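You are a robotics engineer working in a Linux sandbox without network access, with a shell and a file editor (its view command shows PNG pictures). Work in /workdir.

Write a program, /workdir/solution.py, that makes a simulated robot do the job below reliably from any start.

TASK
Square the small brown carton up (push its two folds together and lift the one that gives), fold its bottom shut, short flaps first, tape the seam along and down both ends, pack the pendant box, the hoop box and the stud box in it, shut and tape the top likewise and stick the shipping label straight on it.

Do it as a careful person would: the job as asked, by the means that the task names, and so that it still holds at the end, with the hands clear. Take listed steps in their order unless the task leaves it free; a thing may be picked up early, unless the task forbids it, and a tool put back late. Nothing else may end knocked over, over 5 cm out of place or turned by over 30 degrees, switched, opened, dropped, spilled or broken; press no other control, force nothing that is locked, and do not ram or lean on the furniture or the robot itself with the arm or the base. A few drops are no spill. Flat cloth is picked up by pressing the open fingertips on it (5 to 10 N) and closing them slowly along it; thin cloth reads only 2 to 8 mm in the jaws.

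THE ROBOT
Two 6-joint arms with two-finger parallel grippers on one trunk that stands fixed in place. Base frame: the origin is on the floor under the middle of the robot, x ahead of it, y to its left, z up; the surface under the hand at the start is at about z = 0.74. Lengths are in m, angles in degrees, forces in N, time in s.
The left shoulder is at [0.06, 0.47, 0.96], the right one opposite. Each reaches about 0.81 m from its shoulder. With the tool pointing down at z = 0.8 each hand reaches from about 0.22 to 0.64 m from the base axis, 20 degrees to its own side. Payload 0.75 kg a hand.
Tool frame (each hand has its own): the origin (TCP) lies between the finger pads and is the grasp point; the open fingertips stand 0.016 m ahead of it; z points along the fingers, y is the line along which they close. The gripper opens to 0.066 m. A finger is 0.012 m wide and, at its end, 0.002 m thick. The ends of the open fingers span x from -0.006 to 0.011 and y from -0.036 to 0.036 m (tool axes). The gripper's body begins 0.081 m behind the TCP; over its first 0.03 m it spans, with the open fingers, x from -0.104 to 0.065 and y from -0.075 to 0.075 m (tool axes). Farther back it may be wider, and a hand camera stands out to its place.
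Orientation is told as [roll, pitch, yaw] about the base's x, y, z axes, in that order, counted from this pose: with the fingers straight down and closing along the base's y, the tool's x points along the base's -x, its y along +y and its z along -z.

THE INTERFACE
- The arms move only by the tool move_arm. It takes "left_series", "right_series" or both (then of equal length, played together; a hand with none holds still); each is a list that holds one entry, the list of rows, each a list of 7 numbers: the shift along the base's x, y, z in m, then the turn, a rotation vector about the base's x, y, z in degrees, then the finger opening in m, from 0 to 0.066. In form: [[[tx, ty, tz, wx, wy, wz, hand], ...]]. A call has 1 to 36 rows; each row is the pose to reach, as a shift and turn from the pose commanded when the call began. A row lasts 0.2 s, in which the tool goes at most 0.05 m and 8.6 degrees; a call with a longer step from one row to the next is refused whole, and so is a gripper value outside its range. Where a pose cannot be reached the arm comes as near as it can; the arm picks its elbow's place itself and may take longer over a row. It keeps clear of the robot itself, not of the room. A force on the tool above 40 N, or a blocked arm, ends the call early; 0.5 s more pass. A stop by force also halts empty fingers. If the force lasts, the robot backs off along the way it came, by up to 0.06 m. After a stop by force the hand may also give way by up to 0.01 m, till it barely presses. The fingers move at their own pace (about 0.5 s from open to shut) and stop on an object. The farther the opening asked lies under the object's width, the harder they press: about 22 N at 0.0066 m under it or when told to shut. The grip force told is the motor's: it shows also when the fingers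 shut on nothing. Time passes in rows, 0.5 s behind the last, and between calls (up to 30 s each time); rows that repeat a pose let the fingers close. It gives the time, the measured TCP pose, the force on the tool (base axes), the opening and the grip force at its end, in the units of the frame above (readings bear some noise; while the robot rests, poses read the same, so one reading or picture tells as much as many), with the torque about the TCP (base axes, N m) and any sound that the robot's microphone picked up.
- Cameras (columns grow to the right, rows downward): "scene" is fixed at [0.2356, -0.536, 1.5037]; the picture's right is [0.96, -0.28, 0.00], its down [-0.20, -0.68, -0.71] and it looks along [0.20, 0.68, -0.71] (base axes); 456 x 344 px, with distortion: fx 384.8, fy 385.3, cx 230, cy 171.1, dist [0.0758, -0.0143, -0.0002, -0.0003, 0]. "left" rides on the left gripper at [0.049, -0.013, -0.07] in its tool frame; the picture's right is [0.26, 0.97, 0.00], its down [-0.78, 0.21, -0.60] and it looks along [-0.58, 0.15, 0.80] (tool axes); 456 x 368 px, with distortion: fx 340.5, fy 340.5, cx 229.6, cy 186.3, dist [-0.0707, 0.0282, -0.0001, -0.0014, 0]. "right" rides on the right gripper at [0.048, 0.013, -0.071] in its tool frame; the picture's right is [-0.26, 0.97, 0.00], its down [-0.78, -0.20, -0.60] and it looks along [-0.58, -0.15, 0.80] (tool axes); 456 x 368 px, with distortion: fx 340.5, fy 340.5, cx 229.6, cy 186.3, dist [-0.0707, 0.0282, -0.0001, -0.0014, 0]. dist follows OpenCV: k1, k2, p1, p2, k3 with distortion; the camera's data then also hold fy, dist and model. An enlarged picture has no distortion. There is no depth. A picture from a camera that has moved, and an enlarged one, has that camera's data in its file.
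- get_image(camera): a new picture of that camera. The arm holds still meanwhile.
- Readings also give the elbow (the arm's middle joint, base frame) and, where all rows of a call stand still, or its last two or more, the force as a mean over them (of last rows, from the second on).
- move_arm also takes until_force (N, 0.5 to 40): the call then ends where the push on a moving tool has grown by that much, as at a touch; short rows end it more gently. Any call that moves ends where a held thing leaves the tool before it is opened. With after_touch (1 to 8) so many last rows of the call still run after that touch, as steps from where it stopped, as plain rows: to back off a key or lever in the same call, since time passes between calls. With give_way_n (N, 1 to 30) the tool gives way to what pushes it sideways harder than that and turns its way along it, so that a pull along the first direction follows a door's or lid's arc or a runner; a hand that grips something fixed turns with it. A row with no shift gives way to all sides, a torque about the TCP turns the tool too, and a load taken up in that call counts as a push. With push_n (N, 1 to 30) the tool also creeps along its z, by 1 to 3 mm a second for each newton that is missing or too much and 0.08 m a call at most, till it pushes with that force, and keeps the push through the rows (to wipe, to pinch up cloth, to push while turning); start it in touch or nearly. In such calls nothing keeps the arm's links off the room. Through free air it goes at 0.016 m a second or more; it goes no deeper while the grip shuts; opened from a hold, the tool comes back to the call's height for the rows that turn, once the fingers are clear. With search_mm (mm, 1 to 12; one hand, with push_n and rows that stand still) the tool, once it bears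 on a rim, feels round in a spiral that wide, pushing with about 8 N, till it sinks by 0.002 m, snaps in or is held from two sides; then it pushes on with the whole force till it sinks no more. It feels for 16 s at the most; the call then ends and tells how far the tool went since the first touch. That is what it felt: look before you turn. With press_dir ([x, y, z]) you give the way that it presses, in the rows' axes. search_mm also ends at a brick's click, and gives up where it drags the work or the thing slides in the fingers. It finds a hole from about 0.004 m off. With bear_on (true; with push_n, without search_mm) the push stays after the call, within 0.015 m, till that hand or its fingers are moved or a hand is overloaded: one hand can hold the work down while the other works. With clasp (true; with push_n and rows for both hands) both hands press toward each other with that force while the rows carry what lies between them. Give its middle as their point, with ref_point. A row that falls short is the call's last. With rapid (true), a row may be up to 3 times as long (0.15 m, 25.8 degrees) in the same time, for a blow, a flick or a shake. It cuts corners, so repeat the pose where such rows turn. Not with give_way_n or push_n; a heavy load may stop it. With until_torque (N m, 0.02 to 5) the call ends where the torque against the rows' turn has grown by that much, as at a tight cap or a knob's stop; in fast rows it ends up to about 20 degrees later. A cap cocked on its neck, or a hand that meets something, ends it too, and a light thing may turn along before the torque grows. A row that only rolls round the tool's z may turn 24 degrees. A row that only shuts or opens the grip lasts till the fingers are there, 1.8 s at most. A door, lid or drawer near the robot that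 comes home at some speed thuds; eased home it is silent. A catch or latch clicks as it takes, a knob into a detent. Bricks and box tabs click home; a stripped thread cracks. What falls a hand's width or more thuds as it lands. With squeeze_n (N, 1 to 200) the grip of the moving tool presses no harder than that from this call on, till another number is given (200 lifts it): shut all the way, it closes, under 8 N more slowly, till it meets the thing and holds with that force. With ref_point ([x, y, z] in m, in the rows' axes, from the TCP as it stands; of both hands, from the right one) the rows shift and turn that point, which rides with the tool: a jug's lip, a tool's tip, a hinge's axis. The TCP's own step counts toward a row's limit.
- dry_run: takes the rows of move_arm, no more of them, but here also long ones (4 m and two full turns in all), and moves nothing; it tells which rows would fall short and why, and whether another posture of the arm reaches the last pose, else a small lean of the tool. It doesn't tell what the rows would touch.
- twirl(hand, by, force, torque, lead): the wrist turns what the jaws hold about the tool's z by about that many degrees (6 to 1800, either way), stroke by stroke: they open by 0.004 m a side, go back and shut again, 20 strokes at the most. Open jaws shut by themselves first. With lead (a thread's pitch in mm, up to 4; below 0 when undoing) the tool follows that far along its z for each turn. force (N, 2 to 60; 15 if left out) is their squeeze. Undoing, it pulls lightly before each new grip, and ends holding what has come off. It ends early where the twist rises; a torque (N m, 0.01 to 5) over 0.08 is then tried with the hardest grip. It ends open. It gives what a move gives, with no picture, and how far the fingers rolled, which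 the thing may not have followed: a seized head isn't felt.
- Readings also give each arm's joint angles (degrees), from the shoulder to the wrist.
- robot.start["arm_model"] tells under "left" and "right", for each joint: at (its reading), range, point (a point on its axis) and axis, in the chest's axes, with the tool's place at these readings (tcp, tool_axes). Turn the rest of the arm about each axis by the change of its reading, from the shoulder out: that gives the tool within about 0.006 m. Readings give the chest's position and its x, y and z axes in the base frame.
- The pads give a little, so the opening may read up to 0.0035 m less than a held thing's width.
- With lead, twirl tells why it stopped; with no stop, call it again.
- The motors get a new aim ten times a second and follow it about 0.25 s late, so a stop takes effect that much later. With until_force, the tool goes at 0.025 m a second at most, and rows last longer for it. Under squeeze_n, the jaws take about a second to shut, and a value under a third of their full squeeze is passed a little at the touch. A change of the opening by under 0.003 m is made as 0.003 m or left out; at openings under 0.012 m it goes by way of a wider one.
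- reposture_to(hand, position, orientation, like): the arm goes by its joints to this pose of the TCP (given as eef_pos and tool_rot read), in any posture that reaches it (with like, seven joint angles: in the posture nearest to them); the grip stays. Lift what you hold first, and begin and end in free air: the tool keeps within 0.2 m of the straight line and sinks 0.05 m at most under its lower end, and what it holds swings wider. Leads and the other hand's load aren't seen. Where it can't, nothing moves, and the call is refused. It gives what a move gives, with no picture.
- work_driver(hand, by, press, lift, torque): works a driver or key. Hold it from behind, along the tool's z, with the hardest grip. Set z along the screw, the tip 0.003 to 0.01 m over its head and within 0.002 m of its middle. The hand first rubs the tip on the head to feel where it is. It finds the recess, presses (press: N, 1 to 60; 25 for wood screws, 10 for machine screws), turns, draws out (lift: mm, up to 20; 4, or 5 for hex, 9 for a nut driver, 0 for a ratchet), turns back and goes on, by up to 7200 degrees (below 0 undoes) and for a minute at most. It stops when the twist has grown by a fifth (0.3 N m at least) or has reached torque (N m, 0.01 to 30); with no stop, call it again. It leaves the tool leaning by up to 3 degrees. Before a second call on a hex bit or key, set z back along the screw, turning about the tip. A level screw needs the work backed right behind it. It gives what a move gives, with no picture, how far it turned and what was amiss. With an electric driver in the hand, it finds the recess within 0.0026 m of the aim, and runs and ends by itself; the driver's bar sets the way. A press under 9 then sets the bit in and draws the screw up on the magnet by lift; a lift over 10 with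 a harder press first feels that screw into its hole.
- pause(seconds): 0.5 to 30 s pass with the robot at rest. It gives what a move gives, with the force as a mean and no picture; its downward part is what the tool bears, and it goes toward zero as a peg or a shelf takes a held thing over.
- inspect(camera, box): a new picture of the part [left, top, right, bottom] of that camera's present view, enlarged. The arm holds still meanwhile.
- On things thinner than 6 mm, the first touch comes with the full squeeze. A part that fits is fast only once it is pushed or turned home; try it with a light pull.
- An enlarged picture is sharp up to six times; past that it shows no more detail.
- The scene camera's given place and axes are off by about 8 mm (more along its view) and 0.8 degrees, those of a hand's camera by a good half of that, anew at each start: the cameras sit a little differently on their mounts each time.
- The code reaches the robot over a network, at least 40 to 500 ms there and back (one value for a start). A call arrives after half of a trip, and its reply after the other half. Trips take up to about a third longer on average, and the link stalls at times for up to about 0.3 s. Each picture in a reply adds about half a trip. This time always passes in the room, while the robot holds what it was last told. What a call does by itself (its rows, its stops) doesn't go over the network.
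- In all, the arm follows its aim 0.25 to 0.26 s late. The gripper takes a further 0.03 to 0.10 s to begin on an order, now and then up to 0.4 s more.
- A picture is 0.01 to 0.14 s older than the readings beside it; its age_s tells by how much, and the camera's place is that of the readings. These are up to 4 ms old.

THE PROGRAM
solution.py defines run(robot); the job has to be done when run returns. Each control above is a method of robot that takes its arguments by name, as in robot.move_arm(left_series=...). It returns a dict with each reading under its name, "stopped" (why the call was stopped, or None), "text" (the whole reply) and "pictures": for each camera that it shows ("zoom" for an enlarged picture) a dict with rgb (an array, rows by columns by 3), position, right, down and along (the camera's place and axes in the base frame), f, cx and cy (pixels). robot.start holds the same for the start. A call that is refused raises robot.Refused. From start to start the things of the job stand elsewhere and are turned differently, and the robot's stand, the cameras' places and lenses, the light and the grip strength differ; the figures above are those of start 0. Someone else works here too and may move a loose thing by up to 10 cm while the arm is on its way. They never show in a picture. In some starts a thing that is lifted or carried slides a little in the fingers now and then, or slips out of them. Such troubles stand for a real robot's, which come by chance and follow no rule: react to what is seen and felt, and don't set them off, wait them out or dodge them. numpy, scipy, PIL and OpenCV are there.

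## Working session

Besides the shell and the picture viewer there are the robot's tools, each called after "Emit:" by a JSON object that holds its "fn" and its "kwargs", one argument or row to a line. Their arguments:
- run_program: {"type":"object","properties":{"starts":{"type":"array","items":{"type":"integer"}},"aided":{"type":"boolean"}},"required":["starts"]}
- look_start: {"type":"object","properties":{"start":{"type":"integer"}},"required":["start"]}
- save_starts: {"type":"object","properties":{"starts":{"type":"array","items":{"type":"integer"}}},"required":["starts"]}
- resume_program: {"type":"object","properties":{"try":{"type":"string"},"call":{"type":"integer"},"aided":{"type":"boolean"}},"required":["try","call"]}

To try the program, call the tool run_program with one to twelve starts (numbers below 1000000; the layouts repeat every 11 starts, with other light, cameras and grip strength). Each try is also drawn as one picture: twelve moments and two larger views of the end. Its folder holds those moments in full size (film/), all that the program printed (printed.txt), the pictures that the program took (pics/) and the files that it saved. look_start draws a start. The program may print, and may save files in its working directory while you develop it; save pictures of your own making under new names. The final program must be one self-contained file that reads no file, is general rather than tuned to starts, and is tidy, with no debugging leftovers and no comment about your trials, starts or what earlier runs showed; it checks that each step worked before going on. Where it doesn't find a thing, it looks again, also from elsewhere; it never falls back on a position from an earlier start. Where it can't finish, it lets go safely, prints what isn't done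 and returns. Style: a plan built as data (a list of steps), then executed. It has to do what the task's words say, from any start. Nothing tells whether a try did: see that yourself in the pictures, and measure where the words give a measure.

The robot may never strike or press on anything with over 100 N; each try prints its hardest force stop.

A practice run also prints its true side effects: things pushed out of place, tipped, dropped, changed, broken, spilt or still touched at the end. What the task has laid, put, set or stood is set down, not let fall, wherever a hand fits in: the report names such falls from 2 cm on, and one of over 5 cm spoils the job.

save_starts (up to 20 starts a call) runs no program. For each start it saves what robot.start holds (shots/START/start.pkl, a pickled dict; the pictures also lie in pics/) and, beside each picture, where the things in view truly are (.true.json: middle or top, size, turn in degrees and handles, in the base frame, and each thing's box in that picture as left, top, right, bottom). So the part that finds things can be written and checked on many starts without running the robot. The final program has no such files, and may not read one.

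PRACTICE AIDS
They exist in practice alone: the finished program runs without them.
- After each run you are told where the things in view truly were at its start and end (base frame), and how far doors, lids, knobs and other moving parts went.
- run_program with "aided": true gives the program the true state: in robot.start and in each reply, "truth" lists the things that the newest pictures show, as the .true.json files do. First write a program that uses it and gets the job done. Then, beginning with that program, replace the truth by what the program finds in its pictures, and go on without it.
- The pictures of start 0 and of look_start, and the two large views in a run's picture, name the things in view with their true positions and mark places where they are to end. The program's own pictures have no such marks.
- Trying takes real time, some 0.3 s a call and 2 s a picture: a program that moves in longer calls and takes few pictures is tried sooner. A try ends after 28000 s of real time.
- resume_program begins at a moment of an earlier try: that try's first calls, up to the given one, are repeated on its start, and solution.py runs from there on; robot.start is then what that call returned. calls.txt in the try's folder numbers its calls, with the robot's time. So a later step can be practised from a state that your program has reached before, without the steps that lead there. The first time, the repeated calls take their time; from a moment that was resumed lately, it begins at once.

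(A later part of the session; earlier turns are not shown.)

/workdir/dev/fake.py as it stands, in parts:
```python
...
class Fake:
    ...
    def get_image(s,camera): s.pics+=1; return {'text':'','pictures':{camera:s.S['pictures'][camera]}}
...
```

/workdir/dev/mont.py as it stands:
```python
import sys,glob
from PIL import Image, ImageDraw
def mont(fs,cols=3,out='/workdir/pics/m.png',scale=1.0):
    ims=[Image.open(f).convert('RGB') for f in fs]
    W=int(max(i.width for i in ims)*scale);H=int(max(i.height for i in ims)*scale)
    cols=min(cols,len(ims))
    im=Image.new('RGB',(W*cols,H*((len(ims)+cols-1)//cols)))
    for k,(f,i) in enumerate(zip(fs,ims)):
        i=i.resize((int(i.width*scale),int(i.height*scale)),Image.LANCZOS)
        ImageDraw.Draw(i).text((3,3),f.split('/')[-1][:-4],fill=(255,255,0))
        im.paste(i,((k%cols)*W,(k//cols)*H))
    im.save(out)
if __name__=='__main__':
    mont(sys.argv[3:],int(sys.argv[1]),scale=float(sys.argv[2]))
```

```bash
cd /workdir && cat src/a_motion.py
```

```text
import contextlib
import copy
import functools
import itertools
import re

import cv2
import numpy as np
from scipy.sparse import coo_matrix
from scipy.sparse.csgraph import connected_components
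from scipy.spatial.transform import Rotation

# ---------------------------------------------------------------- geometry

TABLE = 0.74
X, Y, UP = np.eye(3)
DOWN = np.diag([-1.0, 1.0, -1.0])   # the tool's axes with the fingers straight down
OPEN = 0.066                        # widest opening of the fingers
TIP = 0.016                         # the fingertips stand this far ahead of the TCP


class Failed(Exception):
    """A step did not work out."""


def turn(vector):
    return Rotation.from_rotvec(np.radians(vector)).as_matrix()


def turn_of(matrix):
    return np.degrees(Rotation.from_matrix(matrix).as_rotvec())


def spin(angle):
    c, s = cos(angle), sin(angle)
    return np.array([[c, -s, 0], [s, c, 0], [0, 0, 1]])


def pitch(angle):
    c, s = cos(angle), sin(angle)
    return np.array([[c, 0, s], [0, 1, 0], [-s, 0, c]])


def cos(angle):
    return np.cos(np.radians(angle))


def sin(angle):
    return np.sin(np.radians(angle))


def atan(y, x):
    return np.degrees(np.arctan2(y, x))


def wrap(angle, period=360):
    return (angle + period / 2) % period - period / 2


def norm(vector):
    return np.linalg.norm(vector, axis=-1)


def unit(vector):
    return np.asarray(vector, float) / norm(vector)[..., None]


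def heading(vector):
    return atan(vector[1], vector[0])


def toward(angle):
    return np.array([cos(angle), sin(angle), 0])


def at_height(point, z):
    return np.array([point[0], point[1], z])


def arc(angle, along, radius):
    """The point at that angle above a level direction."""
    return radius * (cos(angle) * along + sin(angle) * UP)


def frame(z, x):
    z = unit(z)
    x = unit(x - z * (x @ z))
    return np.column_stack([x, np.cross(z, x), z])


def tilt(course, lean, roll=0):
    """The tool leaning from straight down to point along a course; roll 0 has the camera below."""
    return spin(course) @ pitch(-lean) @ DOWN @ spin(roll)


def by_tip(tip, axes, opening=None):
    """The pose that puts the fingertips at a place."""
    return tip - TIP * axes[:, 2], axes, opening


# ---------------------------------------------------------------- arms

JOINTS = [0, 1, 3, 4, 5, 6]                         # the readings that belong to real joints
UPPER_ARM, FOREARM, WRIST = (0.0596, 0.3), 0.3, 0.1997
LAG = np.array([.25, .68, .55, .22, .18, .35])      # degrees that friction holds each joint back
STIFFNESS = np.array([55, 300, 265, 48, 48, 10])  # N m for each radian
# Balls that fill the hand, in the tool's axes: x, y, z and radius. The first six move with the fingers.
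GRIPPER = np.array([(0, 0, .008, .008), (0, 0, .008, .008), (.004, -.002, -.022, .012), (.004, .002, -.022, .012),
                    (.008, -.007, -.052, .015), (.008, .007, -.052, .015), (0, -.057, -.095, .02), (0, .057, -.095, .02),
                    (0, 0, -.1, .035), (.046, 0, -.082, .022), (-.095, 0, -.118, .026), (-.055, 0, -.135, .022),
                    (0, 0, -.15, .036), (0, 0, -.2, .04)])
NOTHING = np.zeros((0, 4))


class Hand:
    """One arm. p, R, w and q are what is wanted of it, pos and rot where it truly is."""

    def __init__(self, bot, side):
        self.bot, self.side = bot, side
        self.sign = 1 if side == 'left' else -1
        model = bot.last['arm_model'][side]
        self.shoulder = np.add(model['point'][1], bot.last['chest position'])
        self.limits = np.array(model['range'])[JOINTS] + [2, -2]
        self.offset = np.zeros(6)       # true joint angles less their readings
        self.sag = np.zeros(6)          # readings less the command, at rest
        self.way = np.zeros(6)          # the sense in which each joint last turned
        self.load = NOTHING             # balls that fill what the hand holds
        self.taken = None               # the poses by which it took up a box or the gun, and its joint angles at the last
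        self.w = float(np.clip(self.width, 0, OPEN))
        self.halt()

    def reading(self, name):
        return np.array(self.bot.last[f'{self.side}_{name}'])

    @property
    def width(self):
        return self.reading('gripper_width')

    @property
    def force(self):
        return self.reading('ft_force')

    @property
    def q_read(self):
        return self.reading('joint angles')[JOINTS]

    @property
    def pose_read(self):
        return self.reading('eef_pos'), Rotation.from_euler('xyz', self.reading('tool_rot'), True).as_matrix() @ DOWN

    @property
    def pos(self):
        return self.pose_read[0] + self.fk(self.q_read + self.offset)[0] - self.fk(self.q_read)[0]

    @property
    def rot(self):
        return self.fk(self.q_read + self.offset)[1]

    @property
    def lag(self):
        return self.pos - self.p

    def chain(self, q):
        base = spin(-self.sign * q[0])
        elbow = self.shoulder + base @ pitch(q[1]) @ [UPPER_ARM[0], 0, UPPER_ARM[1]]
        fore = base @ pitch(q[1] + q[2])
        return elbow, elbow + FOREARM * fore[:, 2], fore @ spin(-self.sign * q[3]) @ pitch(q[4]) @ spin(-self.sign * q[5])

    def fk(self, q):
        _, wrist, axes = self.chain(q)
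        return wrist + WRIST * axes[:, 2], axes

    def postures(self, p, axes):
        """The joint angles that reach a pose."""
        d = p - WRIST * axes[:, 2] - self.shoulder
        upper, kink = np.hypot(*UPPER_ARM), atan(*UPPER_ARM)
        c = (d @ d - upper ** 2 - FOREARM ** 2) / (2 * upper * FOREARM)
        if not -0.88 < c < 0.995:
            return []
        bend = np.degrees(np.arccos(c))
        lift = atan(np.hypot(d[0], d[1]), d[2]) - atan(FOREARM * sin(bend), upper + FOREARM * c) - kink
        m = (spin(heading(d)) @ pitch(lift + bend + kink)).T @ axes
        a, b, g = atan(m[1, 2], m[0, 2]), atan(np.hypot(m[0, 2], m[1, 2]), m[2, 2]), atan(m[2, 1], -m[2, 0])
        both = [np.array([-self.sign * heading(d), lift, bend + kink,
                          wrap(k - self.sign * a), s * b, wrap(k - self.sign * g)]) for k, s in ((0, 1), (180, -1))]
        return [q for q in both if np.all((q > self.limits[:, 0]) & (q < self.limits[:, 1]))]

    def follow(self, q, poses):
        """The joint angles along a path, as far as the arm gets without a change of posture."""
        path = []
        for pose in poses:
            near = [s for s in self.postures(pose[0], pose[1]) if abs(s - q).max() < 50]
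            if not near:
                break
            q = near[0]
            path.append(q)
        return path

    def pressing(self, pose, force, point):
        """The pose to aim at, so that the soft arm stands at a pose and pushes with a force at a point."""
        q = min(self.postures(*pose[:2]), key=lambda q: abs(q - self.q).max(), default=None)
        if q is None:
            return pose
        lever = (point - pose[0]) @ pose[1]
        moved = np.array([p + axes @ lever for p, axes in map(self.fk, q + np.degrees(np.eye(6) / 1000))])
        return (*self.fk(q + np.degrees(1000 * (moved - point) @ force / STIFFNESS)), *pose[2:])

    def balls(self, q):
        """Balls that fill the forearm, the hand and its load: their middles for each row of joint angles, and radii."""
        q = np.atleast_2d(q) * [-self.sign, 1, 1, -self.sign, 1, -self.sign]
        upper, fore = (Rotation.from_euler('ZY', np.c_[q[:, 0], bend], True) for bend in (q[:, 1], q[:, 1] + q[:, 2]))
        elbow = self.shoulder + upper.apply([UPPER_ARM[0], 0, UPPER_ARM[1]])
        arm = elbow[:, None] + fore.apply(UP)[:, None] * np.linspace(0, FOREARM, 7)[:, None]
        held = np.vstack([GRIPPER, self.load]) + [0, 0, WRIST, 0]
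        held[:6, 1] += np.tile([-0.5, 0.5], 3) * self.width
        axes = (fore * Rotation.from_euler('ZYZ', q[:, 3:], True)).as_matrix()
        hand = arm[:, -1:] + held[:, :3] @ axes.transpose(0, 2, 1)
        return np.concatenate([hand, arm[:, :-1]], 1), np.r_[held[:, 3], [0.035] * 6]

    def halt(self):
        """Takes the place where the arm stands for its command."""
        self.command, self.way = self.pose_read, np.zeros(6)
        self.p, self.R, self.q = self.pos, self.rot, self.q_read + self.offset

    def aim(self, q, way):
        return q - self.offset + LAG * way - self.sag

    def trim(self):
        """At rest in free air, what is left between the wanted and the reached angles is sag."""
        if abs(self.q[4]) > 8:
            self.sag = np.clip(self.sag + self.q_read + self.offset - self.q, -4, 4)


def densify(start, poses, step, swing):
    """Fills in rows between poses for one or both hands; None keeps the value before."""
    now, rows = list(start), []
    for k in range(max(map(len, poses))):
        goals = [[a if b is None else b for a, b in itertools.zip_longest(c, track[min(k, len(track) - 1)])]
                 for c, track in zip(now, poses)]
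        turns = [turn_of(g[1] @ c[1].T) for c, g in zip(now, goals)]
        n = max(max(norm(g[0] - c[0]) / step, norm(t) / swing) for c, g, t in zip(now, goals, turns))
        n = max(1, int(np.ceil(n - 1e-6)))
        for f in np.arange(1, n + 1) / n:
            rows.append([(c[0] + (g[0] - c[0]) * f, turn(t * f) @ c[1], c[2] + (g[2] - c[2]) * f)
                         for c, g, t in zip(now, goals, turns)])
        now = goals
    return list(zip(*rows))


class Block:
    """One or more upright boxes that the arms keep clear of."""

    def __init__(self, centre, size, top, yaw=0):
        self.centre, self.half, self.top, self.axes = np.atleast_2d(centre)[:, :2], np.array(size) / 2, top, spin(yaw)[:2, :2]

    def distance(self, points):
        beside = abs((points[..., None, :2] - self.centre) @ self.axes) - self.half
        return np.maximum(beside.max(-1), points[..., 2:] - self.top).min(-1)


class Bot:
    """Moves the two arms in true coordinates."""

    def __init__(self, robot):
        self.robot, self.last, self.heard = robot, robot.start, ''
        self.left, self.right = self.hands = Hand(self, 'left'), Hand(self, 'right')
        self.blocks = {'table': Block((1, 0), (1.7, 3), TABLE), 'stand': Block((0, 0), (0.356, 1.3), 0.833)}

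    def call(self, name, **arguments):
        try:
            reply = getattr(self.robot, name)(**arguments)
        except self.robot.Refused as refusal:
            raise Failed(f'{name} is refused: {refusal}') from None
        if 'left_eef_pos' in reply:
            self.last = reply
        self.heard += ' '.join(re.findall(r'heard: (.*)', reply['text']))
        return reply

    def play(self, tracks, step=0.035, swing=6.5, free=False, **options):
        """Takes one or both hands through poses (place, axes, opening)."""
        hands = list(tracks)
        dense = densify([(h.p, h.R, h.w) for h in hands], [tracks[h] for h in hands], step, swing)
        rows = {h: self.rows(h, poses) for h, poses in zip(hands, dense)}
        for first in range(0, len(dense[0]), 36):
            part = {h: rows[h][first:first + 36] for h in hands}
            series = {f'{h.side}_series': [[[*map(float, p - h.command[0]), *map(float, turn_of(R @ h.command[1].T)),
                                             float(np.clip(pose[2], 0, OPEN))] for (p, R), pose, *_ in part[h]]]
                      for h in hands}
            reply = self.call('move_arm', **series, **options)
            for h in hands:
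                h.command, (h.p, h.R, h.w), h.q, h.way = part[h][-1]
            if reply['stopped'] or any('out of reach' in key for key in reply):
                row = re.search(r'row (\d+)', reply['stopped'] or '')
                for h in hands:
                    h.w = part[h][min(int(row[1]), len(part[h])) - 1 if row else -1][1][2]
                    h.halt()
                raise Failed(reply['stopped'] or 'a hand falls short of its aim')
        if free:
            for h in hands:
                h.trim()

    @staticmethod
    def rows(hand, poses):
        path = hand.follow(hand.q, poses)
        if len(path) < len(poses):
            raise Failed(f'the {hand.side} hand cannot reach {np.round(poses[len(path)][0], 3)}')
        rows, last, way, (p, axes) = [], hand.q, hand.way, hand.command
        for pose, q in zip(poses, path):
            way, last = np.clip(way + (q - last) / 0.06, -1, 1), q
            goal = hand.fk(hand.aim(q, way))
            shift, swing = goal[0] - p, turn_of(goal[1] @ axes.T)
            p = p + shift * min(1, 0.049 / (norm(shift) + 1e-9))
            axes = turn(swing * min(1, 8.4 / (norm(swing) + 1e-9))) @ axes
            rows.append(((p, axes), pose, q, way))
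        return rows

    def go(self, hand, *poses, **options):
        self.play({hand: poses}, **options)

    def fly(self, hand, *poses, **options):
        self.play({hand: poses}, free=True, **options)

    def shift(self, hand, vector, **options):
        self.go(hand, (hand.p + vector,), **options)

    def grip(self, hand, opening, **options):
        self.go(hand, (None, None, opening), **options)

    def settle(self, goals, most=0.02):
        """Aims beyond the goals till the hands are truly there."""
        for _ in range(3):
            if max(norm(h.pos - goal) for h, goal in goals.items()) > 0.0015:
                self.play({h: [(goal + np.clip(h.p - h.pos, -most, most),)] for h, goal in goals.items()})

    def track(self, hand, poses, most=0.015, **options):
        """Goes from pose to pose, making up at each for what the hand fell short at the one before."""
        lead = np.zeros(3)
        for p, *rest in poses:
            self.go(hand, (p + lead, *rest), **options)
            lead = np.clip(lead - 0.8 * (hand.pos - p), -most, most)

    def clearance(self, hand, q, ignore=()):
        """For each row of joint angles, the distance from the things round the arm."""
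        middles, radii = hand.balls(q)
        return np.min([block.distance(middles) - radii for name, block in self.blocks.items() if name not in ignore], (0, 2))

    def apart(self, hand, q):
        """For each row of joint angles, the distance from the other arm."""
        other = self.hands[hand is self.left]
        (middles, radii), (others, their_radii) = hand.balls(q), other.balls(other.q)
        return (norm(middles[:, :, None] - others) - radii[:, None] - their_radii).min((1, 2))

    def posture_for(self, hand, poses, ignore=(), margin=0.008):
        """Joint angles at the first pose from which the arm can go through all poses, or None."""
        dense = densify([(poses[0][0], poses[0][1], 0)], [poses], 0.03, 8)[0]
        best = None, -np.inf
        for q in hand.postures(*poses[0][:2]):
            path = np.array(hand.follow(q, dense))
            if len(path) == len(dense) and self.clearance(hand, path, ignore).min() > margin:
                room = (np.minimum(path - hand.limits[:, 0], hand.limits[:, 1] - path) * [2, 2, 2, 1, 1, 1]).min()
                score = min(room, 20) + min(abs(path[:, 4]).min(), 15) - abs(q - hand.q).sum() / 40
                if room > 5 and path[:, 2].min() > 30 and score > best[1]:
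                    best = q, score
        return best[0]

    def travel(self, hand, poses, ignore=(), margin=0.008):
        """Brings the hand through free air to the first of the poses, in a posture that suits them all."""
        goal = self.posture_for(hand, poses, ignore, margin)
        if goal is None:
            raise Failed(f'the {hand.side} hand has no posture for {np.round(poses[0][0], 3)}')
        if len(poses[0]) > 2 and poses[0][2] is not None and abs(poses[0][2] - hand.w) > 0.002:
            self.grip(hand, poses[0][2])
        self.move_joints(hand, goal)

    def move_joints(self, hand, goal):
        """Goes by the joints, and by way of other postures where the direct way is not free.
        A hand with a load keeps it ahead of the robot and keeps pointing downward."""
        def room(q):
            middles = hand.balls(q)[0]
            rooms = [self.clearance(hand, q), self.apart(hand, q) - 0.01]
            if len(hand.load):
                rooms += [middles[:, 13, 2] - middles[:, 12, 2] + 0.015, middles[:, len(GRIPPER):-6, 0].min(1) - 0.16]
            return np.min(rooms, 0)

        def score(corners):
            path = np.vstack([np.linspace(a, b, int(abs(b - a).max() / 4) + 2) for a, b in zip(corners, corners[1:])])
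            near_ends = [left + abs(path - end).max(1) / 1500 for left, end in zip(at_ends, corners[[0, -1]])]
            short = (room(path) - np.min(near_ends, 0).clip(max=0.03)).min()
            return min(short, 0) - abs(np.diff(corners, axis=0) * [1, 1, 1, 0.4, 0.6, 0.3]).sum() / 40000, short

        def search(count):
            line = corners = np.linspace(hand.q, goal, count + 2)
            result = score(line)
            for number in range(900):
                trial = (line if number < 150 else corners).copy()
                trial[1:-1] += chance.normal(0, 1, (count, 6)) * [20, 20, 20, 30, 25, 30] * chance.choice([0.15, 0.4, 1.2])
                trial[1:-1] = np.clip(trial[1:-1], [max(best[[0, -1], 0].min() - 30, -60), -42, 30, -167, -97, -167],
                                      [min(best[[0, -1], 0].max() + 30, 110), best[[0, -1], 1].max() + 8, 150, 167, 100, 167])
                result, corners = max((result, corners), (score(trial), trial), key=lambda pair: pair[0])
                if number > 300 and result[1] >= 0:
                    break
            return result, corners

        at_ends, chance = room([hand.q, goal]) - 0.004, np.random.default_rng(0)
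        best = np.array([hand.q, goal])
        result = score(best)
        for attempt in range(14):
            if result[1] >= -0.001 * attempt:
                break
            result, best = max((result, best), search(2 + attempt % 2), key=lambda pair: pair[0])
        if result[1] < -0.018:
            raise Failed(f'the {hand.side} arm finds no free way')
        for a, b in zip(best, best[1:]):
            for q in np.linspace(a, b, int(abs(b - a).max() / 70) + 2)[1:]:
                self.hop(hand, q)
        hand.trim()

    def hop(self, hand, q):
        way = np.clip(hand.way + (q - hand.q) / 0.06, -1, 1)
        aim = np.clip(hand.aim(q, way), *hand.limits.T)
        p, axes = hand.fk(aim)
        try:
            self.call('reposture_to', hand=hand.side, position=p.tolist(), like=np.insert(aim, 2, 0).tolist(),
                      orientation=Rotation.from_matrix(axes @ DOWN).as_euler('xyz', True).tolist())
        except Failed:
            if abs(q - hand.q).max() < 12:
                return self.go(hand, hand.fk(q), step=0.015)
            self.hop(hand, (hand.q + q) / 2)
            return self.hop(hand, q)
        if self.last['stopped']:
            hand.halt()
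            raise Failed(self.last['stopped'])
        hand.command, hand.q, hand.way = (p, axes), q, way
        hand.p, hand.R = hand.fk(q)

    def touch(self, hand, direction, distance):
        """Steps along a direction till something stands in the way."""
        push = -hand.force @ direction
        for _ in range(int(distance / 0.003)):
            before = hand.pos
            self.shift(hand, 0.003 * direction)
            push, earlier = -hand.force @ direction, push
            if (hand.pos - before) @ direction < 0.0006 and push > earlier + 3:
                return True
        return False
```

```bash
cd /workdir && python3 dev/judge.py '148_start104[7-9]' '148_start105[01]'
```

```text
(no output)
```

View /workdir/pics/m.png

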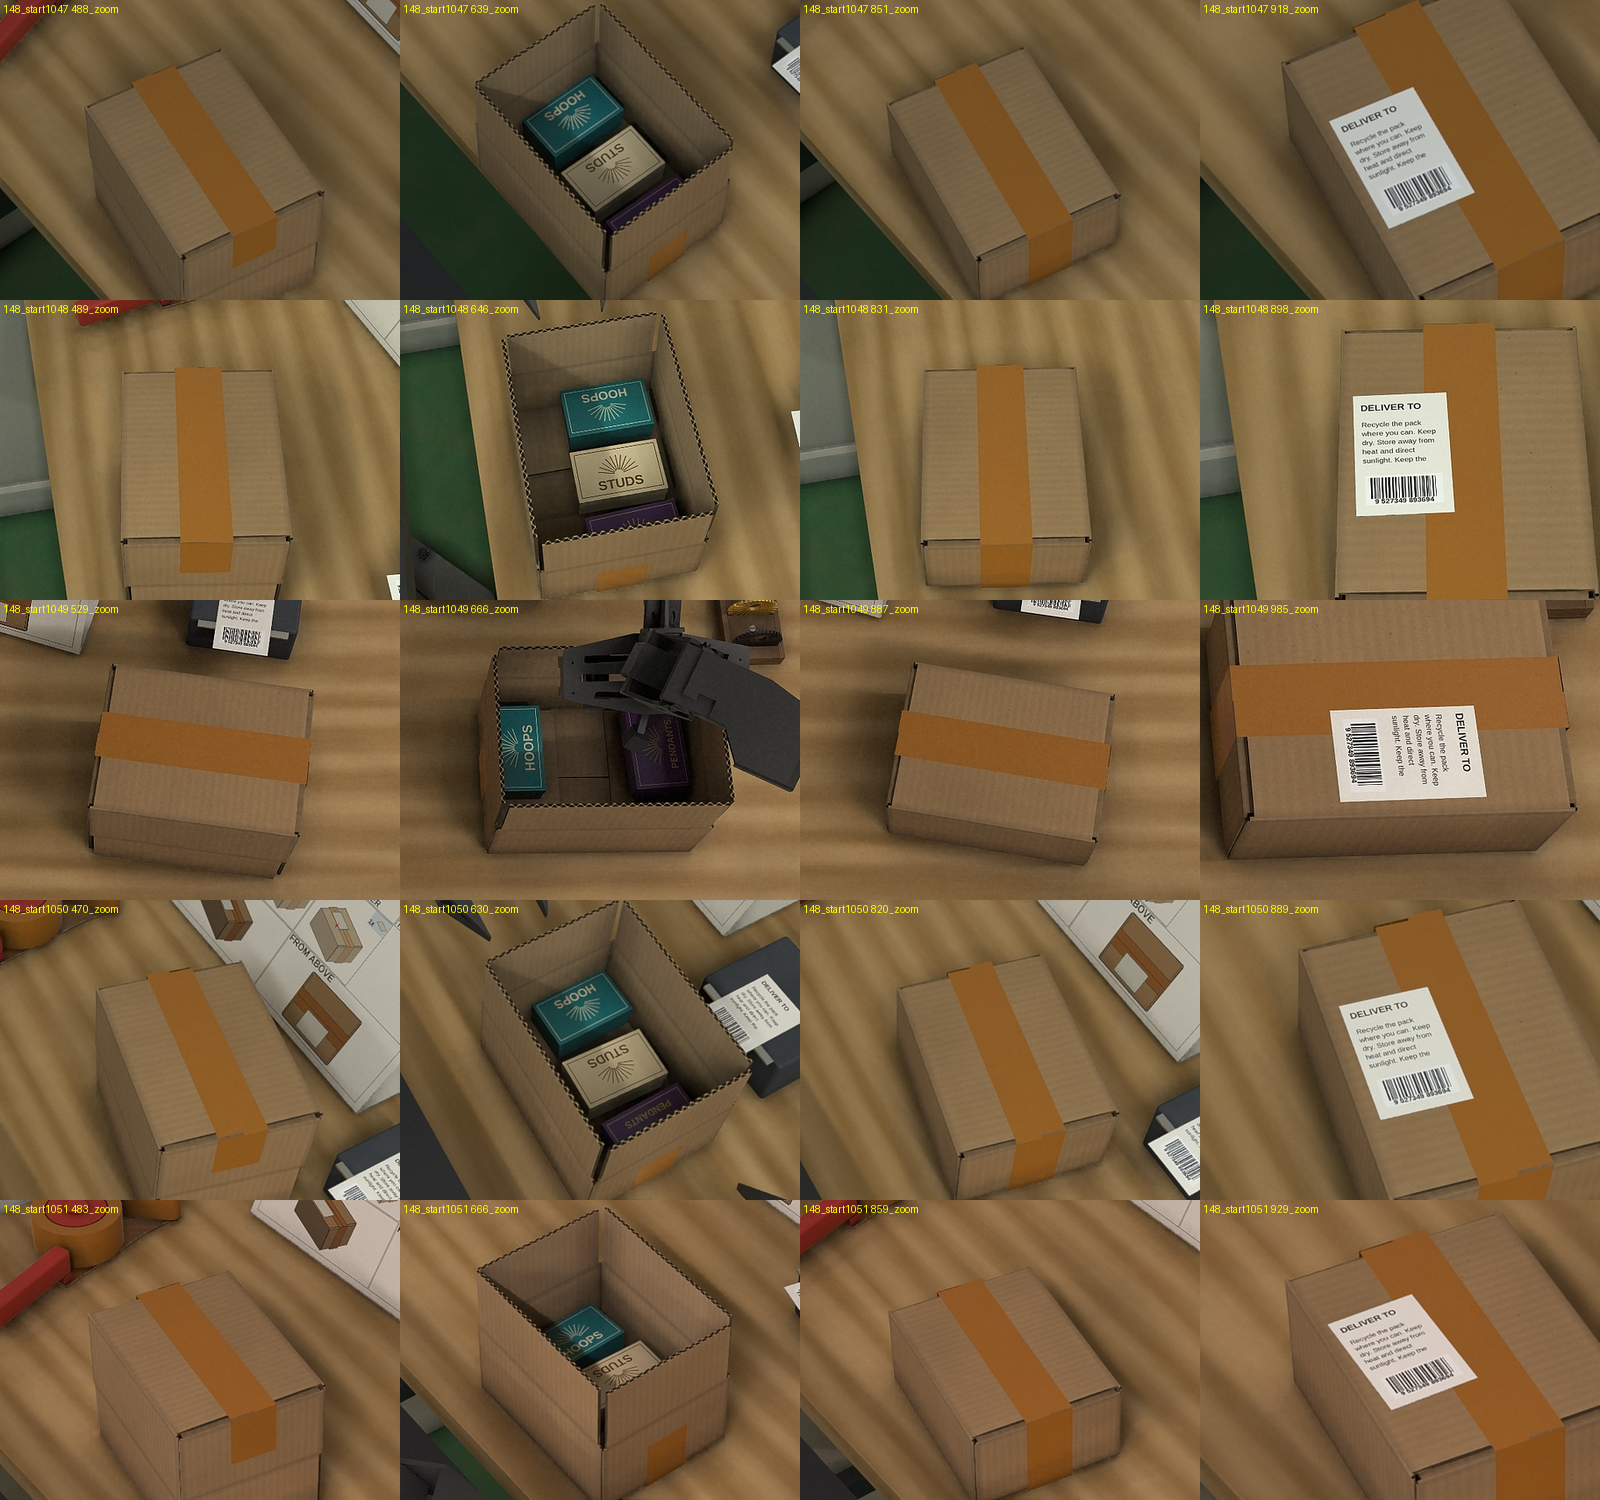

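```bash
cd /workdir && cat src/y_plan.py; cat dev/harness.py; cat dev/aid.py; cat dev/x.py
```

```text
# ---------------------------------------------------------------- the plan

class Job(Erecting, Taping, Packing, Labelling):
    def do(self, steps):
        """Carries out the steps of one stage, and begins it again where one of them fails."""
        for _ in range(ATTEMPTS):
            try:
                for name, *arguments in steps:
                    getattr(self, name)(*arguments)
                return True
            except Exception as trouble:
                print(f'{name}: {trouble}')
                self.let_go()
        return False


ATTEMPTS = 4
FOLDING = [('place_for_folding',), ('fold_short_flaps',), ('hold_short_flaps',), ('fold_near_flap',), ('fold_far_flap',)]
TAPING = [('place_for_taping',), ('take_gun',), ('raise_gun',), ('hold_top',), ('start_tape',), ('run_tape',), ('end_tape',),
          ('lay_gun',), ('check_tape',)]
PLAN = [
    ('find the things', [('survey',)]),
    ('set the boxes aside', [('clear_boxes',)]),
    ('square the carton up', [('see_blank',), ('slide_blank',), ('lift_fold',), ('overbend',)]),
    ('stand the carton bottom up', [('stand_up',)]),
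    ('fold the bottom shut', FOLDING),
    ('tape the bottom', TAPING),
    ('put the tape gun back', [('restore_gun',)]),
    ('turn the carton over', [('turn_over',)]),
    ('pack the pendant box', [('place_for_packing',), ('pack', 'pendant box', 1)]),
    ('pack the hoop box', [('place_for_packing',), ('pack', 'hoop box', -1)]),
    ('pack the stud box', [('place_for_packing',), ('pack', 'stud box', 0)]),
    ('fold the top shut', FOLDING),
    ('tape the top', TAPING),
    ('put the tape gun back', [('restore_gun',)]),
    ('take the label', [('place_for_label',), ('take_label',), ('bring_label',), ('check_feeder',)]),
    ('stick the label on', [('lay_label',), ('stick_label',)]),
]


def run(robot):
    job = Job(robot)
    for number, (_, steps) in enumerate(PLAN):
        if not job.do(steps):
            print('Not done:', '; '.join(what for what, _ in PLAN[number:]))
            return
import sys; sys.path.insert(0,'/workdir/dev')
exec(open('/workdir/dev/aid.py').read())
exec(open('/workdir/dev/x.py').read())
"""practice aids: truth, marks, logs"""
import pickle, sys, glob, os, time, traceback
import numpy as np
np.set_printoptions(precision=3,suppress=True,linewidth=190)
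for f in sorted(glob.glob('/workdir/src/[a-y]_*.py')): exec(compile(open(f).read(),f,'exec'))
from scipy.optimize import least_squares
class Dev: quiet=False; n=0; truth={}; gauge=(0,np.zeros(3)); data=[]; job=None; use_truth=(); finds=0; keep=True; verbose=(); show=(); tell=repr
def to_kin(t):
    t=dict(t); M=spin(Dev.gauge[0])
    for k in ('centre','top','pivot','handles'):
        if k in t: t[k]=np.array(t[k])@M.T+Dev.gauge[1]
    if 'axis' in t: t['axis']=M@t['axis']
    if 'yaw' in t: t['yaw']+=Dev.gauge[0]
    return t
def T_(name): return to_kin(Dev.truth[name])
_call=Bot.call
def call(s,name,**a):
    try: r=_call(s,name,**a)
    except Failed as e: print('   refused',Dev.n,name,str(e)[-60:],np.round(a.get('position',0),3),np.round(a.get('like',0))); raise
    Dev.n+=1
    for t in r.get('truth') or []: Dev.truth[t['name'].replace('small brown ','')]=dict(t,n=Dev.n)
    for l in r['text'].split('\n'):
        if l and 'left_eef_pos' in r and not l.startswith(('left_','right_','time_s','chest','left joints allow','right joints allow','stopped: None','stops so far','taken')): print('   #',Dev.n,l[:130])
    return r
Bot.call=call
Hand.__repr__=lambda s:f"{s.side[0]} {s.pos} lag {np.round(s.lag*1000).astype(int)} F {np.round(s.force).astype(int)} w {s.width:.4f}"
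def carton_from(truth):
    E={k[7:]:v for k,v in truth.items() if k.startswith('carton ') and 'pivot' in v}
    phi=[(180-v['now'] if k=='back wall' else v['now']) for k,v in E.items() if 'wall' in k]
    phi=phi[0] if phi else 90.
    c,s=cos(phi),sin(phi); a=np.array([0.1,0,0]); b=0.075*np.array([c,0,s]); v=np.array([0,1.,0]); n=np.array([s,0,-c])
    M={'right wall':(a-b,-v),'back wall':(a+b,-v),'left wall':(b-a,-v)}
    for nm,sg in (('bottom',-1),('top',1)):
        M[f'front {nm} flap']=(-b+sg*0.0457*v-[0,0,0.0015],sg*a/0.1); M[f'back {nm} flap']=(b+sg*0.0457*v+[0,0,0.002],-sg*a/0.1)
        M[f'left {nm} flap']=(-a+sg*0.0418*v-0.002*n,-sg*b/0.075); M[f'right {nm} flap']=(a+sg*0.0418*v+0.002*n,sg*b/0.075)
    P=np.array([M[k][0] for k in E]); Q=np.array([E[k]['pivot'] for k in E])
    R=Rotation.align_vectors(np.vstack([Q-Q.mean(0),[0.03*np.array(E[k]['axis']) for k in E]]),np.vstack([P-P.mean(0),[0.03*M[k][1] for k in E]]))[0].as_matrix()
    return Q.mean(0)-R@P.mean(0),R,phi,{k:v['now'] for k,v in E.items() if 'flap' in k}
def true_carton():
    n=max(v['n'] for k,v in Dev.truth.items() if k.startswith('carton') and 'pivot' in v)
    return carton_from({k:to_kin(v) for k,v in Dev.truth.items() if v['n']>=n-2})
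def true_values(th):
    if isinstance(th,Box): t=T_(th.name); return np.r_[t['centre'][:2],th.values[2]+wrap(t['yaw']-th.values[2],180)]
    if isinstance(th,Label): t=T_('shipping label'); return np.r_[t['centre'][:2],th.values[2]+wrap(t['yaw']+90-th.values[2],180)]
    if isinstance(th,Gun): t=T_('red tape gun'); return np.r_[(t['centre']+spin(t['yaw'])@[.0335,.01,0])[:2],t['yaw']]
    o,R,phi,fl=true_carton()
    if isinstance(th,Blank): return np.r_[(o-R@(0.075*np.array([cos(phi),0,sin(phi)])))[:2],heading(R[:,0]),phi]
    end='top' if R[2,1]>0 else 'bottom'; su=np.sign(R[:,0]@th.axes[:,0]); sn=np.sign(R[:,2]@np.cross(UP,su*R[:,0]))
    names=['left','right'][::int(su)]+['front','back'][::int(sn)]
    return np.r_[o[:2],heading(su*R[:,0]),phi if su*sn>0 else 180-phi,[fl.get(f'{k} {end} flap',np.nan) for k in names]]
def C(tag='',look=True):
    """prints the true state of the carton"""
    if 'FAKE' in globals(): return
    if look and not Dev.quiet: Dev.job.bot.call('get_image',camera='scene')
    try: o,R,phi,fl=true_carton()
    except Exception: return print('  ',tag,'no truth')
    tip=np.degrees(np.arccos(abs(R[2]).max())); print(f" {tag} c",o,f'yaw {heading(R[:,0]):.0f}'+f' tip {tip:.0f}'*int(tip>1.5)+f' phi {phi:.0f}',' '.join(f"{k[0]}{k.split()[1][0].replace('b','B')}:{v:.0f}" for k,v in sorted(fl.items()) if abs(v)>2.5))
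def Z(point,radius):
    if 'FAKE' not in globals(): Dev.job.eyes.zoom(np.array(point),radius)
def flat(v): return {k:(x.side if k=='hand' and x else x) for k,x in v.__dict__.items() if k not in('tones','slopes','hues')}
def watch(cls):
    inner=cls.update
    def update(th,views,*a,**k):
        before=dict(th.__dict__); t=time.process_time(); ok=inner(th,views,*a,**k)
        try: tv=true_values(th)
        except Exception: tv=None
        Dev.finds+=1
        if Dev.keep and len(views)<10: pickle.dump(dict(cls=type(th).__name__,before=before,views=[flat(v) for v in views],true=tv,found=th.values),open(f'find_{Dev.finds:03d}.pkl','wb'))
        if len(views)<10:
            e='' if tv is None else np.round(np.nan_to_num(np.r_[(th.values-tv)[:2]*1000,wrap((th.values-tv)[2:])])).astype(int).tolist()
            print(f"  f{Dev.finds} {th.name[:6]} {''.join(v.hand.side[0] if v.hand else 's' for v in views)} q{th.quality:.2f}{'' if ok else ' NOT FOUND'}",th.values[:2],np.round(th.values[2:]).astype(int).tolist(),'err',e,f'{time.process_time()-t:.0f}s')
        if type(th).__name__ in Dev.use_truth and tv is not None: th.values=np.where(np.isnan(tv),th.values,tv); return True
        return ok
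    cls.update=update
if 'FAKE' not in globals():
    watch(Thing); Label.update=(lambda u:lambda th,*a,**k:(u(th,*a,**k),len(a[0])<10 and Dev.truth and print('   refined',(th.values-true_values(th))*[1000,1000,1]))[0])(Label.update); _rf=Carton.read_fold
    def rf(th,v,k,*a):
        _rf(th,v,k,*a)
        try: print(f'  fold {k}: {th.folds[k]:.0f} true {true_values(th)[4+k]:.0f}')
        except Exception: print(f'  fold {k}: {th.folds[k]:.0f}')
    Carton.read_fold=rf
_play=Bot.play
def play_(s,tracks,*a,**o):
    ok=_play(s,tracks,*a,**o)
    st=[f for f in traceback.extract_stack() if '/src/' in f.filename]; names={f.name for f in st}
    if names&set(Dev.verbose) and not names&{"touch","feel","settle","travel"} and 'FAKE' not in globals():
        f=[f for f in st if '/a_' not in f.filename][-1]; C(f'{Dev.n} {f.name[:6]}:{f.lineno} '+' '.join(map(Dev.tell,tracks))+' |')
    return ok
Bot.play=play_
_hop=Bot.hop; _mj=Bot.move_joints
def mj(s,h,goal):
    n=Dev.n; t=time.process_time(); q=h.q; _mj(s,h,goal)
    if time.process_time()-t>0.3 and 'plan' in Dev.show: print('   plan',[f.name for f in traceback.extract_stack() if '/src/' in f.filename][:2],h.side,q.round(),goal.round(),Dev.n-n,'hops %.1fs'%(time.process_time()-t))
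Bot.move_joints=mj
def after(cls,name):
    inner=getattr(cls,name)
    def f(s,h,*a,**k):
        n=Dev.n; r=inner(s,h,*a,**k)
        if {f.name for f in traceback.extract_stack()}&set(Dev.verbose): C(f'{Dev.n} {name}({Dev.n-n}) {h} |')
        return r
    setattr(cls,name,f)
after(Bot,'touch'); after(Job,'feel'); after(Bot,'settle')
_pl=View.place
def pl(v,e):
    if not any(v is w for w in Dev.views): Dev.views=Dev.views[-3:]+[v]
    return _pl(v,e)
View.place=pl; Dev.views=[]
def draw(views,solids,name):
    out=[]
    for v in views:
        im=cv2.resize(v.rgb,None,fx=1.5,fy=1.5,interpolation=cv2.INTER_CUBIC)
        for p in v.project(Edges(solids,v.eye,0.003).points(corners_of(solids))): cv2.circle(im,tuple(((p+.5)*1.5-.5).clip(-999,9999).round().astype(int)),1,(0,255,255),-1)
        out.append(cv2.copyMakeBorder(im,0,560-im.shape[0],0,0,0))
    cv2.imwrite(f'{name}_{Dev.n}.png',np.hstack(out)[...,::-1]); pickle.dump([flat(v) for v in views],open(f'{name}_{Dev.n}.pkl','wb'))
def G_(tag=''):
    """prints where the roller truly is"""
    if 'FAKE' in globals() or not Dev.truth: return
    J=Dev.job; hub,A=J.held_gun(); t=T_('red tape gun'); c=t['centre']; h=t['handles'][0]
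    def res(x):
        R=turn(x)@A
        return np.r_[(c+R@[-0.0934,-0.017,0]-h)/0.0005,(np.degrees(np.arccos(R[2,2]))-t['tilt'])/0.4,wrap(heading(R[:,0])-t['yaw'])*np.hypot(R[0,0],R[1,0])/0.5,x/4]
    x=least_squares(res,np.zeros(3),loss='soft_l1').x; G=turn(x)@A; r=c+G@(ROLLER+[.0335,.01,0]); K=J.carton
    print('  ',tag,'roller',np.round(1000*(r-K.centre-0.006*UP)@K.axes).astype(int),'err',np.round(1000*(hub+A@ROLLER-r)@K.axes).astype(int),(-x@K.axes).round().astype(int),'th %.0f'%atan(G[:,0]@K.axes[:,0],-G[2,0]),'axis u,z',np.degrees(G[:,2]@K.axes)[[0,2]].round().astype(int))
if hasattr(Job,'sight_gun'):
    _sg=Job.sight_gun
    def sg(s,v,sp):
        if 'FAKE' in globals(): return
        if len(v)>1 and not Dev.quiet:
            keep=s.gun_grip
            for w in v: _sg(s,[w],sp); G_('only %s'%('r' if w.hand else 's')); s.hold_gun(*keep)
        _sg(s,v,sp); draw(v,placed(GUN,*s.held_gun()),'gun'); G_('sight grip %s tau %.0f'%(s.gun_grip[0],atan(s.gun_grip[1][0,2],-s.gun_grip[1][2,2])))
    _tg=Job.take_gun
    def tg(s):
        _tg(s)
        if 'FAKE' not in globals() and not Dev.quiet: s.eyes.look(s.left); G_('taken, grip %.0f'%s.left.reading('grip_force'))
    Job.take_gun=tg; Job.sight_gun=sg; _roll=Job.roll
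    def roll(s,*a):
        heard=_roll(s,*a)
        if Dev.quiet: hub,A=s.held_gun(); print('  ',Dev.n,np.round(a[-1],3),'F',s.left.force.round(),'est',np.round(1000*s.roller()).astype(int),'th %.0f'%atan(A[:,0]@s.carton.axes[:,0],-A[2,0]),'aside %.0f'%(1000*s.aside),repr(heard))
        elif 'roll' in Dev.show and 'FAKE' not in globals(): Z(s.on_carton(a[-1][0]*.8,0,0.05),0.2); G_(f'{Dev.n} {np.round(a[-1],3)} F {s.left.force.round()}'); s.hold and print('      right',s.right)
        return heard
    Job.roll=roll
KEYS=('command','way','sag','w','p','R','q','offset','load','taken')
def freeze(x):
    if isinstance(x,(Thing,Block)): return ('obj',type(x).__name__,dict(x.__dict__))
    if isinstance(x,Hand): return ('hand',x.side)
    if isinstance(x,dict): return {k:freeze(v) for k,v in x.items()}
    if isinstance(x,tuple): return tuple(map(freeze,x))
    return x
def thaw(x,job):
    if isinstance(x,tuple) and x and isinstance(x[0],str) and x[0]=='obj': o=object.__new__(globals()[x[1]]); o.__dict__.update(x[2]); return o
    if isinstance(x,tuple) and x and isinstance(x[0],str) and x[0]=='hand': return getattr(job,x[1])
    if isinstance(x,dict): return {k:thaw(v,job) for k,v in x.items()}
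    if isinstance(x,tuple): return tuple(thaw(v,job) for v in x)
    return x
def key(last): return '%.2f_%.4f_%.4f'%(last['time_s'],last['left_eef_pos'][0],last['right_eef_pos'][1])
def mark(job,k):
    pickle.dump(dict(k=k,dev={a:getattr(Dev,a) for a in('n','truth','gauge','finds')},errors=job.eyes.errors,blocks=freeze(B.blocks),job=freeze({a:v for a,v in job.__dict__.items() if a not in('bot','eyes','hands','left','right')}),**{h.side:{a:getattr(h,a) for a in KEYS} for h in B.hands}),open(f'mark_{k:02d}_{key(B.last)}.pkl','wb'))
def restore(job,f):
    d=pickle.load(open(f,'rb')); d['dev']['n']+=Dev.n
    for a,v in d['dev'].items(): setattr(Dev,a,v)
    job.__dict__.update(thaw(d['job'],job)); job.bot.blocks=thaw(d['blocks'],job); job.eyes.errors=d['errors']; job.eyes.whole.place(d['errors'])
    for h in job.hands:
        h.__dict__.update(d[h.side])
        if not len(h.load): h.load=NOTHING
    for b in job.bot.blocks.values(): b.centre=np.atleast_2d(b.centre)[:,:2]; b.axes=b.axes[:2,:2]
    for n,b in job.boxes.items(): b.hue=BOX_HUES[n]
    job.left.taken=job.left.taken or (getattr(job,'gun_taken',None) if len(job.left.load) else None)
    return d['k']+1
def set_gauge(job):
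    th=[*job.boxes.values(),job.label,job.gun,job.blank]; P=np.array([true_values(t) for t in th[:5]]); Q=np.array([t.values[:2] for t in th[:5]]); P=P[:,:2]
    a,b=P-P.mean(0),Q-Q.mean(0); ang=atan((a[:,0]*b[:,1]-a[:,1]*b[:,0]).sum(),(a*b).sum()); Dev.gauge=ang,np.r_[Q.mean(0)-spin(ang)[:2,:2]@P.mean(0),0]
    print('gauge %.1f'%ang,Dev.gauge[1],*[f'| {t.name[:4]} q{t.quality:.2f} {1000*norm((t.values-true_values(t))[:2]):.0f}mm {wrap((t.values-true_values(t))[2]):.0f}d' for t in th])
def run(robot):
    if 'FAKE' in globals(): return run_(robot)
    out=sys.stdout; sys.stdout=open('log.txt','w',buffering=1)
    try: run_(robot)
    finally: sys.stdout=out; print(*[l[:200] for l in open('log.txt').read().split('\n') if l.startswith(('STOP','RETRY','END'))],sep='\n')
def run_(robot):
    job=Dev.job=Job(robot); first=0
    if robot.start['time_s']>0 and 'FAKE' not in globals():
        me=np.array([float(x) for x in key(robot.start).split('_')]); F=sorted(glob.glob('/workdir/runs/*/mark_[0-9]*.pkl'))[::-1]
        D=[abs((np.array([float(x) for x in f[:-4].split('_')[-3:]])-me)*[1,300,300]).sum() for f in F]
        print('resumed',F[int(np.argmin(D))][14:36],'%.2f'%min(D)); first=restore(job,F[int(np.argmin(D))]); first=FIRST or first
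    k=first; tries={}
    while k<min(len(STEPS),UNTIL+1):
        try: getattr(job,STEPS[k][1])(*STEPS[k][2:])
        except Exception as e:
            st=STEPS[k][0]; tries[st]=tries.get(st,0)+1; end=not isinstance(e,Failed) or tries[st]>=Dev.attempts or 'FAKE' in globals()
            print('STOP' if end else 'RETRY',Dev.n,STEPS[k][1:],repr(e)[:130],*[f'{os.path.basename(f.filename)[0]}:{f.lineno}' for f in traceback.extract_tb(e.__traceback__)[1:] if '/src/' in f.filename]); C()
            if end: return
            job.let_go()
            k=[s[0] for s in STEPS].index(st); continue
        if k==0:
            if Dev.truth: set_gauge(job)
            print('edge %.3f'%job.edge,'tip',job.label.tip[:2],'leaflet %.2f display %.2f'%(job.bot.blocks['leaflet'].centre[0,0]-.25,job.bot.blocks['display'].centre[0,0]-.2))
        mark(job,k)
        if STEPS[k][1] in('pack','stick_label') and 'FAKE' not in globals() and Dev.truth: C(); (B_ if STEPS[k][1]=='pack' else L_)()
        k+=1
    print('END t %.0f'%job.bot.last['time_s'])
STEPS=[(n,*s) for n,(w,ss) in enumerate(PLAN) for s in ss]; Dev.attempts=3
def S_(name,nth=0): return [k for k,s in enumerate(STEPS) if s[1]==name][nth]
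UNTIL=99; FIRST=None
def why(bot,hand,poses,ignore=(),margin=0.008):
    dense=densify([(poses[0][0],poses[0][1],0)],[poses],0.03,8)[0]; qs=hand.postures(*poses[0][:2])
    if not qs: print('   why: no ik at first pose',poses[0][0])
    for q in qs:
        path=np.array(hand.follow(q,dense)); m,r=hand.balls(path)
        c={n:(round(1000*d.min()),*map(int,np.unravel_index(d.argmin(),d.shape))) for n,b in bot.blocks.items() if n not in ignore for d in [b.distance(m)-r] if d.min()<margin}
        print('   why:',hand.side,len(path),'of',len(dense),'q',path.min(0).round(),path.max(0).round(),c)
_tr=Bot.travel
def tr(s,h,poses,*a):
    if s.posture_for(h,poses,*a) is None: why(s,h,poses,*a)
    return _tr(s,h,poses,*a)
Bot.travel=tr
_ap=Bench.approach
def ap(s,thing,route,options,ignore=(),**k):
    if 'why' in Dev.show and s.choose(route,options,(thing.name,*ignore)) is None:
        for o in options[:4]: why(s.bot,o[0],route(*o),(thing.name,*ignore))
    return _ap(s,thing,route,options,ignore,**k)
Bench.approach=ap
def B_(tag=''):
    """prints the boxes in the carton's axes"""
    if 'FAKE' in globals(): return
    J=Dev.job; K=J.carton
    print('  ',tag,*[f"| {n[:4]} {np.round(1000*((t['centre']-at_height(K.centre,TABLE))@K.axes)).astype(int)} y{wrap(t['yaw']-K.values[2]-90,180):.0f} t{t['tilt']} a{Dev.n-t['n']}" for n in J.boxes for t in [T_(n)] if norm((t['centre']-K.centre)[:2])<.2])
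def L_(tag=''):
    if 'FAKE' in globals(): return
    K=Dev.job.carton; t=T_('shipping label'); print('  ',tag,'label',np.round(1000*(t['centre']-K.centre-.006*UP)@K.axes).astype(int),'yaw %.1f'%wrap(t['yaw']+90-K.values[2],180),t['tilt'],t.get('foot_top_z'),'a',Dev.n-t['n'])
if 'FAKE' not in globals():
    _un=Job.unevenness
    def un(s): r=_un(s); print('   uneven %.2f'%r); return r
    Job.unevenness=un
UNTIL=99
```

```bash
cd /workdir && cat > solution.py <<'EOF'
import numpy as np
def run(robot):
    s=robot.start
    print(s['text'][:1500])
    robot.get_image(camera='scene'); robot.get_image(camera='left')
EOF
ls runs/148_start1049/pics | grep zoom.png | awk -F_ '$1>660 && $1<740' | tr '\n' ' '
```

```text
666_zoom.png 695_zoom.png 704_zoom.png 718_zoom.png 733_zoom.png 
```

Emit:
{"fn": "resume_program", "kwargs": {
  "try": "148_start1052",
  "call": 84,
  "aided": true
}}

```text
start 1052: the program ran to its end; ended at 136 s after 2 calls; force stops 1, the hardest at 40 N; side effects: none; picture: runs/149_start1052/film.png
truly, at the start (base frame, m): small brown carton middle [0.37, 0.275, 0.742], turned -90.0 degrees; pendant box middle [0.26, -0.044, 0.757], turned 0.0 degrees; small brown carton inside top [0.33, 0.275, 0.818], turned -90.0 degrees; hoop box middle [0.549, 0.082, 0.757], turned -180.0 degrees; stud box middle [0.413, -0.146, 0.757], turned 34.0 degrees; shipping label middle [0.563, -0.05, 0.815], turned -90.0 degrees; small brown carton left wall middle [0.37, 0.3, 0.748], turned to 2.0 degrees (shut 90.0, open 0.0); small brown carton left top flap middle [0.45, 0.3, 0.748], turned to 0.0 degrees (shut 90.0, open 0.0); small brown carton left bottom flap middle [0.29, 0.3, 0.748], turned to 0.0 degrees (shut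 90.0, open 0.0); small brown carton front top flap middle [0.454, 0.275, 0.742], turned to 0.0 degrees (shut 90.0, open 0.0); small brown carton front bottom flap middle [0.286, 0.275, 0.742], turned to 0.0 degrees (shut 90.0, open 0.0); small brown carton right wall middle [0.37, 0.1, 0.744], turned to 2.0 degrees (shut 90.0, open 0.0); small brown carton right bottom flap middle [0.29, 0.1, 0.744], turned to -0.0 degrees (shut 90.0, open 0.0); small brown carton back wall middle [0.37, 0.125, 0.751], turned to 178.0 degrees (shut 90.0, open 0.0); small brown carton back bottom flap middle [0.286, 0.125, 0.751], turned to 0.0 degrees (shut 90.0, open 0.0); small brown carton right top flap middle [0.45, 0.1, 0.744], turned to -0.0 degrees (shut 90.0, open 0.0)
truly, at the end (base frame, m): pendant box middle [0.26, -0.044, 0.757], turned 0.0 degrees; small brown carton inside top [0.33, 0.275, 0.818], turned -90.0 degrees; hoop box middle [0.549, 0.082, 0.757], turned -180.0 degrees; stud box middle [0.413, -0.146, 0.757], turned 34.0 degrees; shipping label middle [0.563, -0.05, 0.815], turned -90.0 degrees; red tape gun middle [0.404, 0.504, 0.769], turned 10.0 degrees; small brown carton left bottom flap middle [0.29, 0.3, 0.748], turned to 0.0 degrees (shut 90.0, open 0.0); small brown carton left wall middle [0.37, 0.3, 0.748], turned to 2.0 degrees (shut 90.0, open 0.0); small brown carton front bottom flap middle [0.286, 0.275, 0.742], turned to 0.0 degrees (shut 90.0, open 0.0); small brown carton left top flap middle [0.45, 0.3, 0.748], turned to 0.0 degrees (shut 90.0, open 0.0); small brown carton front top flap middle [0.454, 0.275, 0.742], turned to 0.0 degrees (shut 90.0, open 0.0)
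truly, parts that move: small brown carton left wall turns from 90 (shut) to 0 (open) degrees: 2 at the start, 2 to 2 on the way, 2 at the end; small brown carton left top flap turns from 90 (shut) to 0 (open) degrees: 0 at the start, 0 to 0 on the way, 0 at the end; small brown carton left bottom flap turns from 90 (shut) to 0 (open) degrees: 0 at the start, 0 to 0 on the way, 0 at the end; small brown carton front top flap turns from 90 (shut) to 0 (open) degrees: 0 at the start, 0 to 0 on the way, 0 at the end; small brown carton front bottom flap turns from 90 (shut) to 0 (open) degrees: 0 at the start, 0 to 0 on the way, 0 at the end; small brown carton right wall turns from 90 (shut) to 0 (open) degrees: 2 at the start, 2 to 2 on the way, 2 at the end; small brown carton right bottom flap turns from 90 (shut) to 0 (open) degrees: -0 at the start, -0 to -0 on the way, -0 at the end; small brown carton back wall turns from 90 (shut) to 0 (open) degrees: 178 at the start, 178 to 178 on the way, 178 at the end
time_s: 135.8
left_eef_pos: [0.3079, 0.5714, 0.97]
left_tool_rot: [1.1, 1.7, -2.9]
left_ft_force: [6.1, 1.5, -0.1]
left_ft_torque: [0.1, 0.03, -0.22]
left_gripper_width: 0.066
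left_grip_force: 0.0
left_joint angles: [-21.0, -13.6, 0.0, 122.2, -1.8, 72.5, -23.4]
left_elbow: [0.0481, 0.4661, 1.266]
right_eef_pos: [0.1766, -0.6099, 1.0087]
right_tool_rot: [-0.1, -11.0, -50.1]
right_ft_force: [1.0, -0.6, -0.4]
right_ft_torque: [-0.04, 0.01, -0.02]
right_gripper_width: 0.066
right_grip_force: 0.1
right_joint angles: [-50.2, -41.7, 0.0, 135.3, -0.1, 75.5, -0.1]
right_elbow: [-0.0389, -0.3508, 1.2229]
chest position: [0.0, -0.0, 0.96]
chest axes: [[1.0, 0.0, -0.0001], [0.0, 1.0, 0.0], [0.0001, 0.0, 1.0]]
stops so far: 1, the hardest at 40 N
stopped (left hand): the force on the tool passed its limit at 40 N (the readings are from after the stop); the commanded pose is now the measured one
```

```bash
cd /workdir && ls runs/149_start1052/pics; python3 dev/mont.py 3 1.2 runs/149_start1052/pics/*scene.png runs/149_start1052/pics/*left.png runs/148_start1049/pics/695_zoom.png runs/148_start1049/pics/704_zoom.png; cp dev/solution_147.py solution.py
```

```text
105_scene.json
105_scene.png
106_left.json
106_left.png
```

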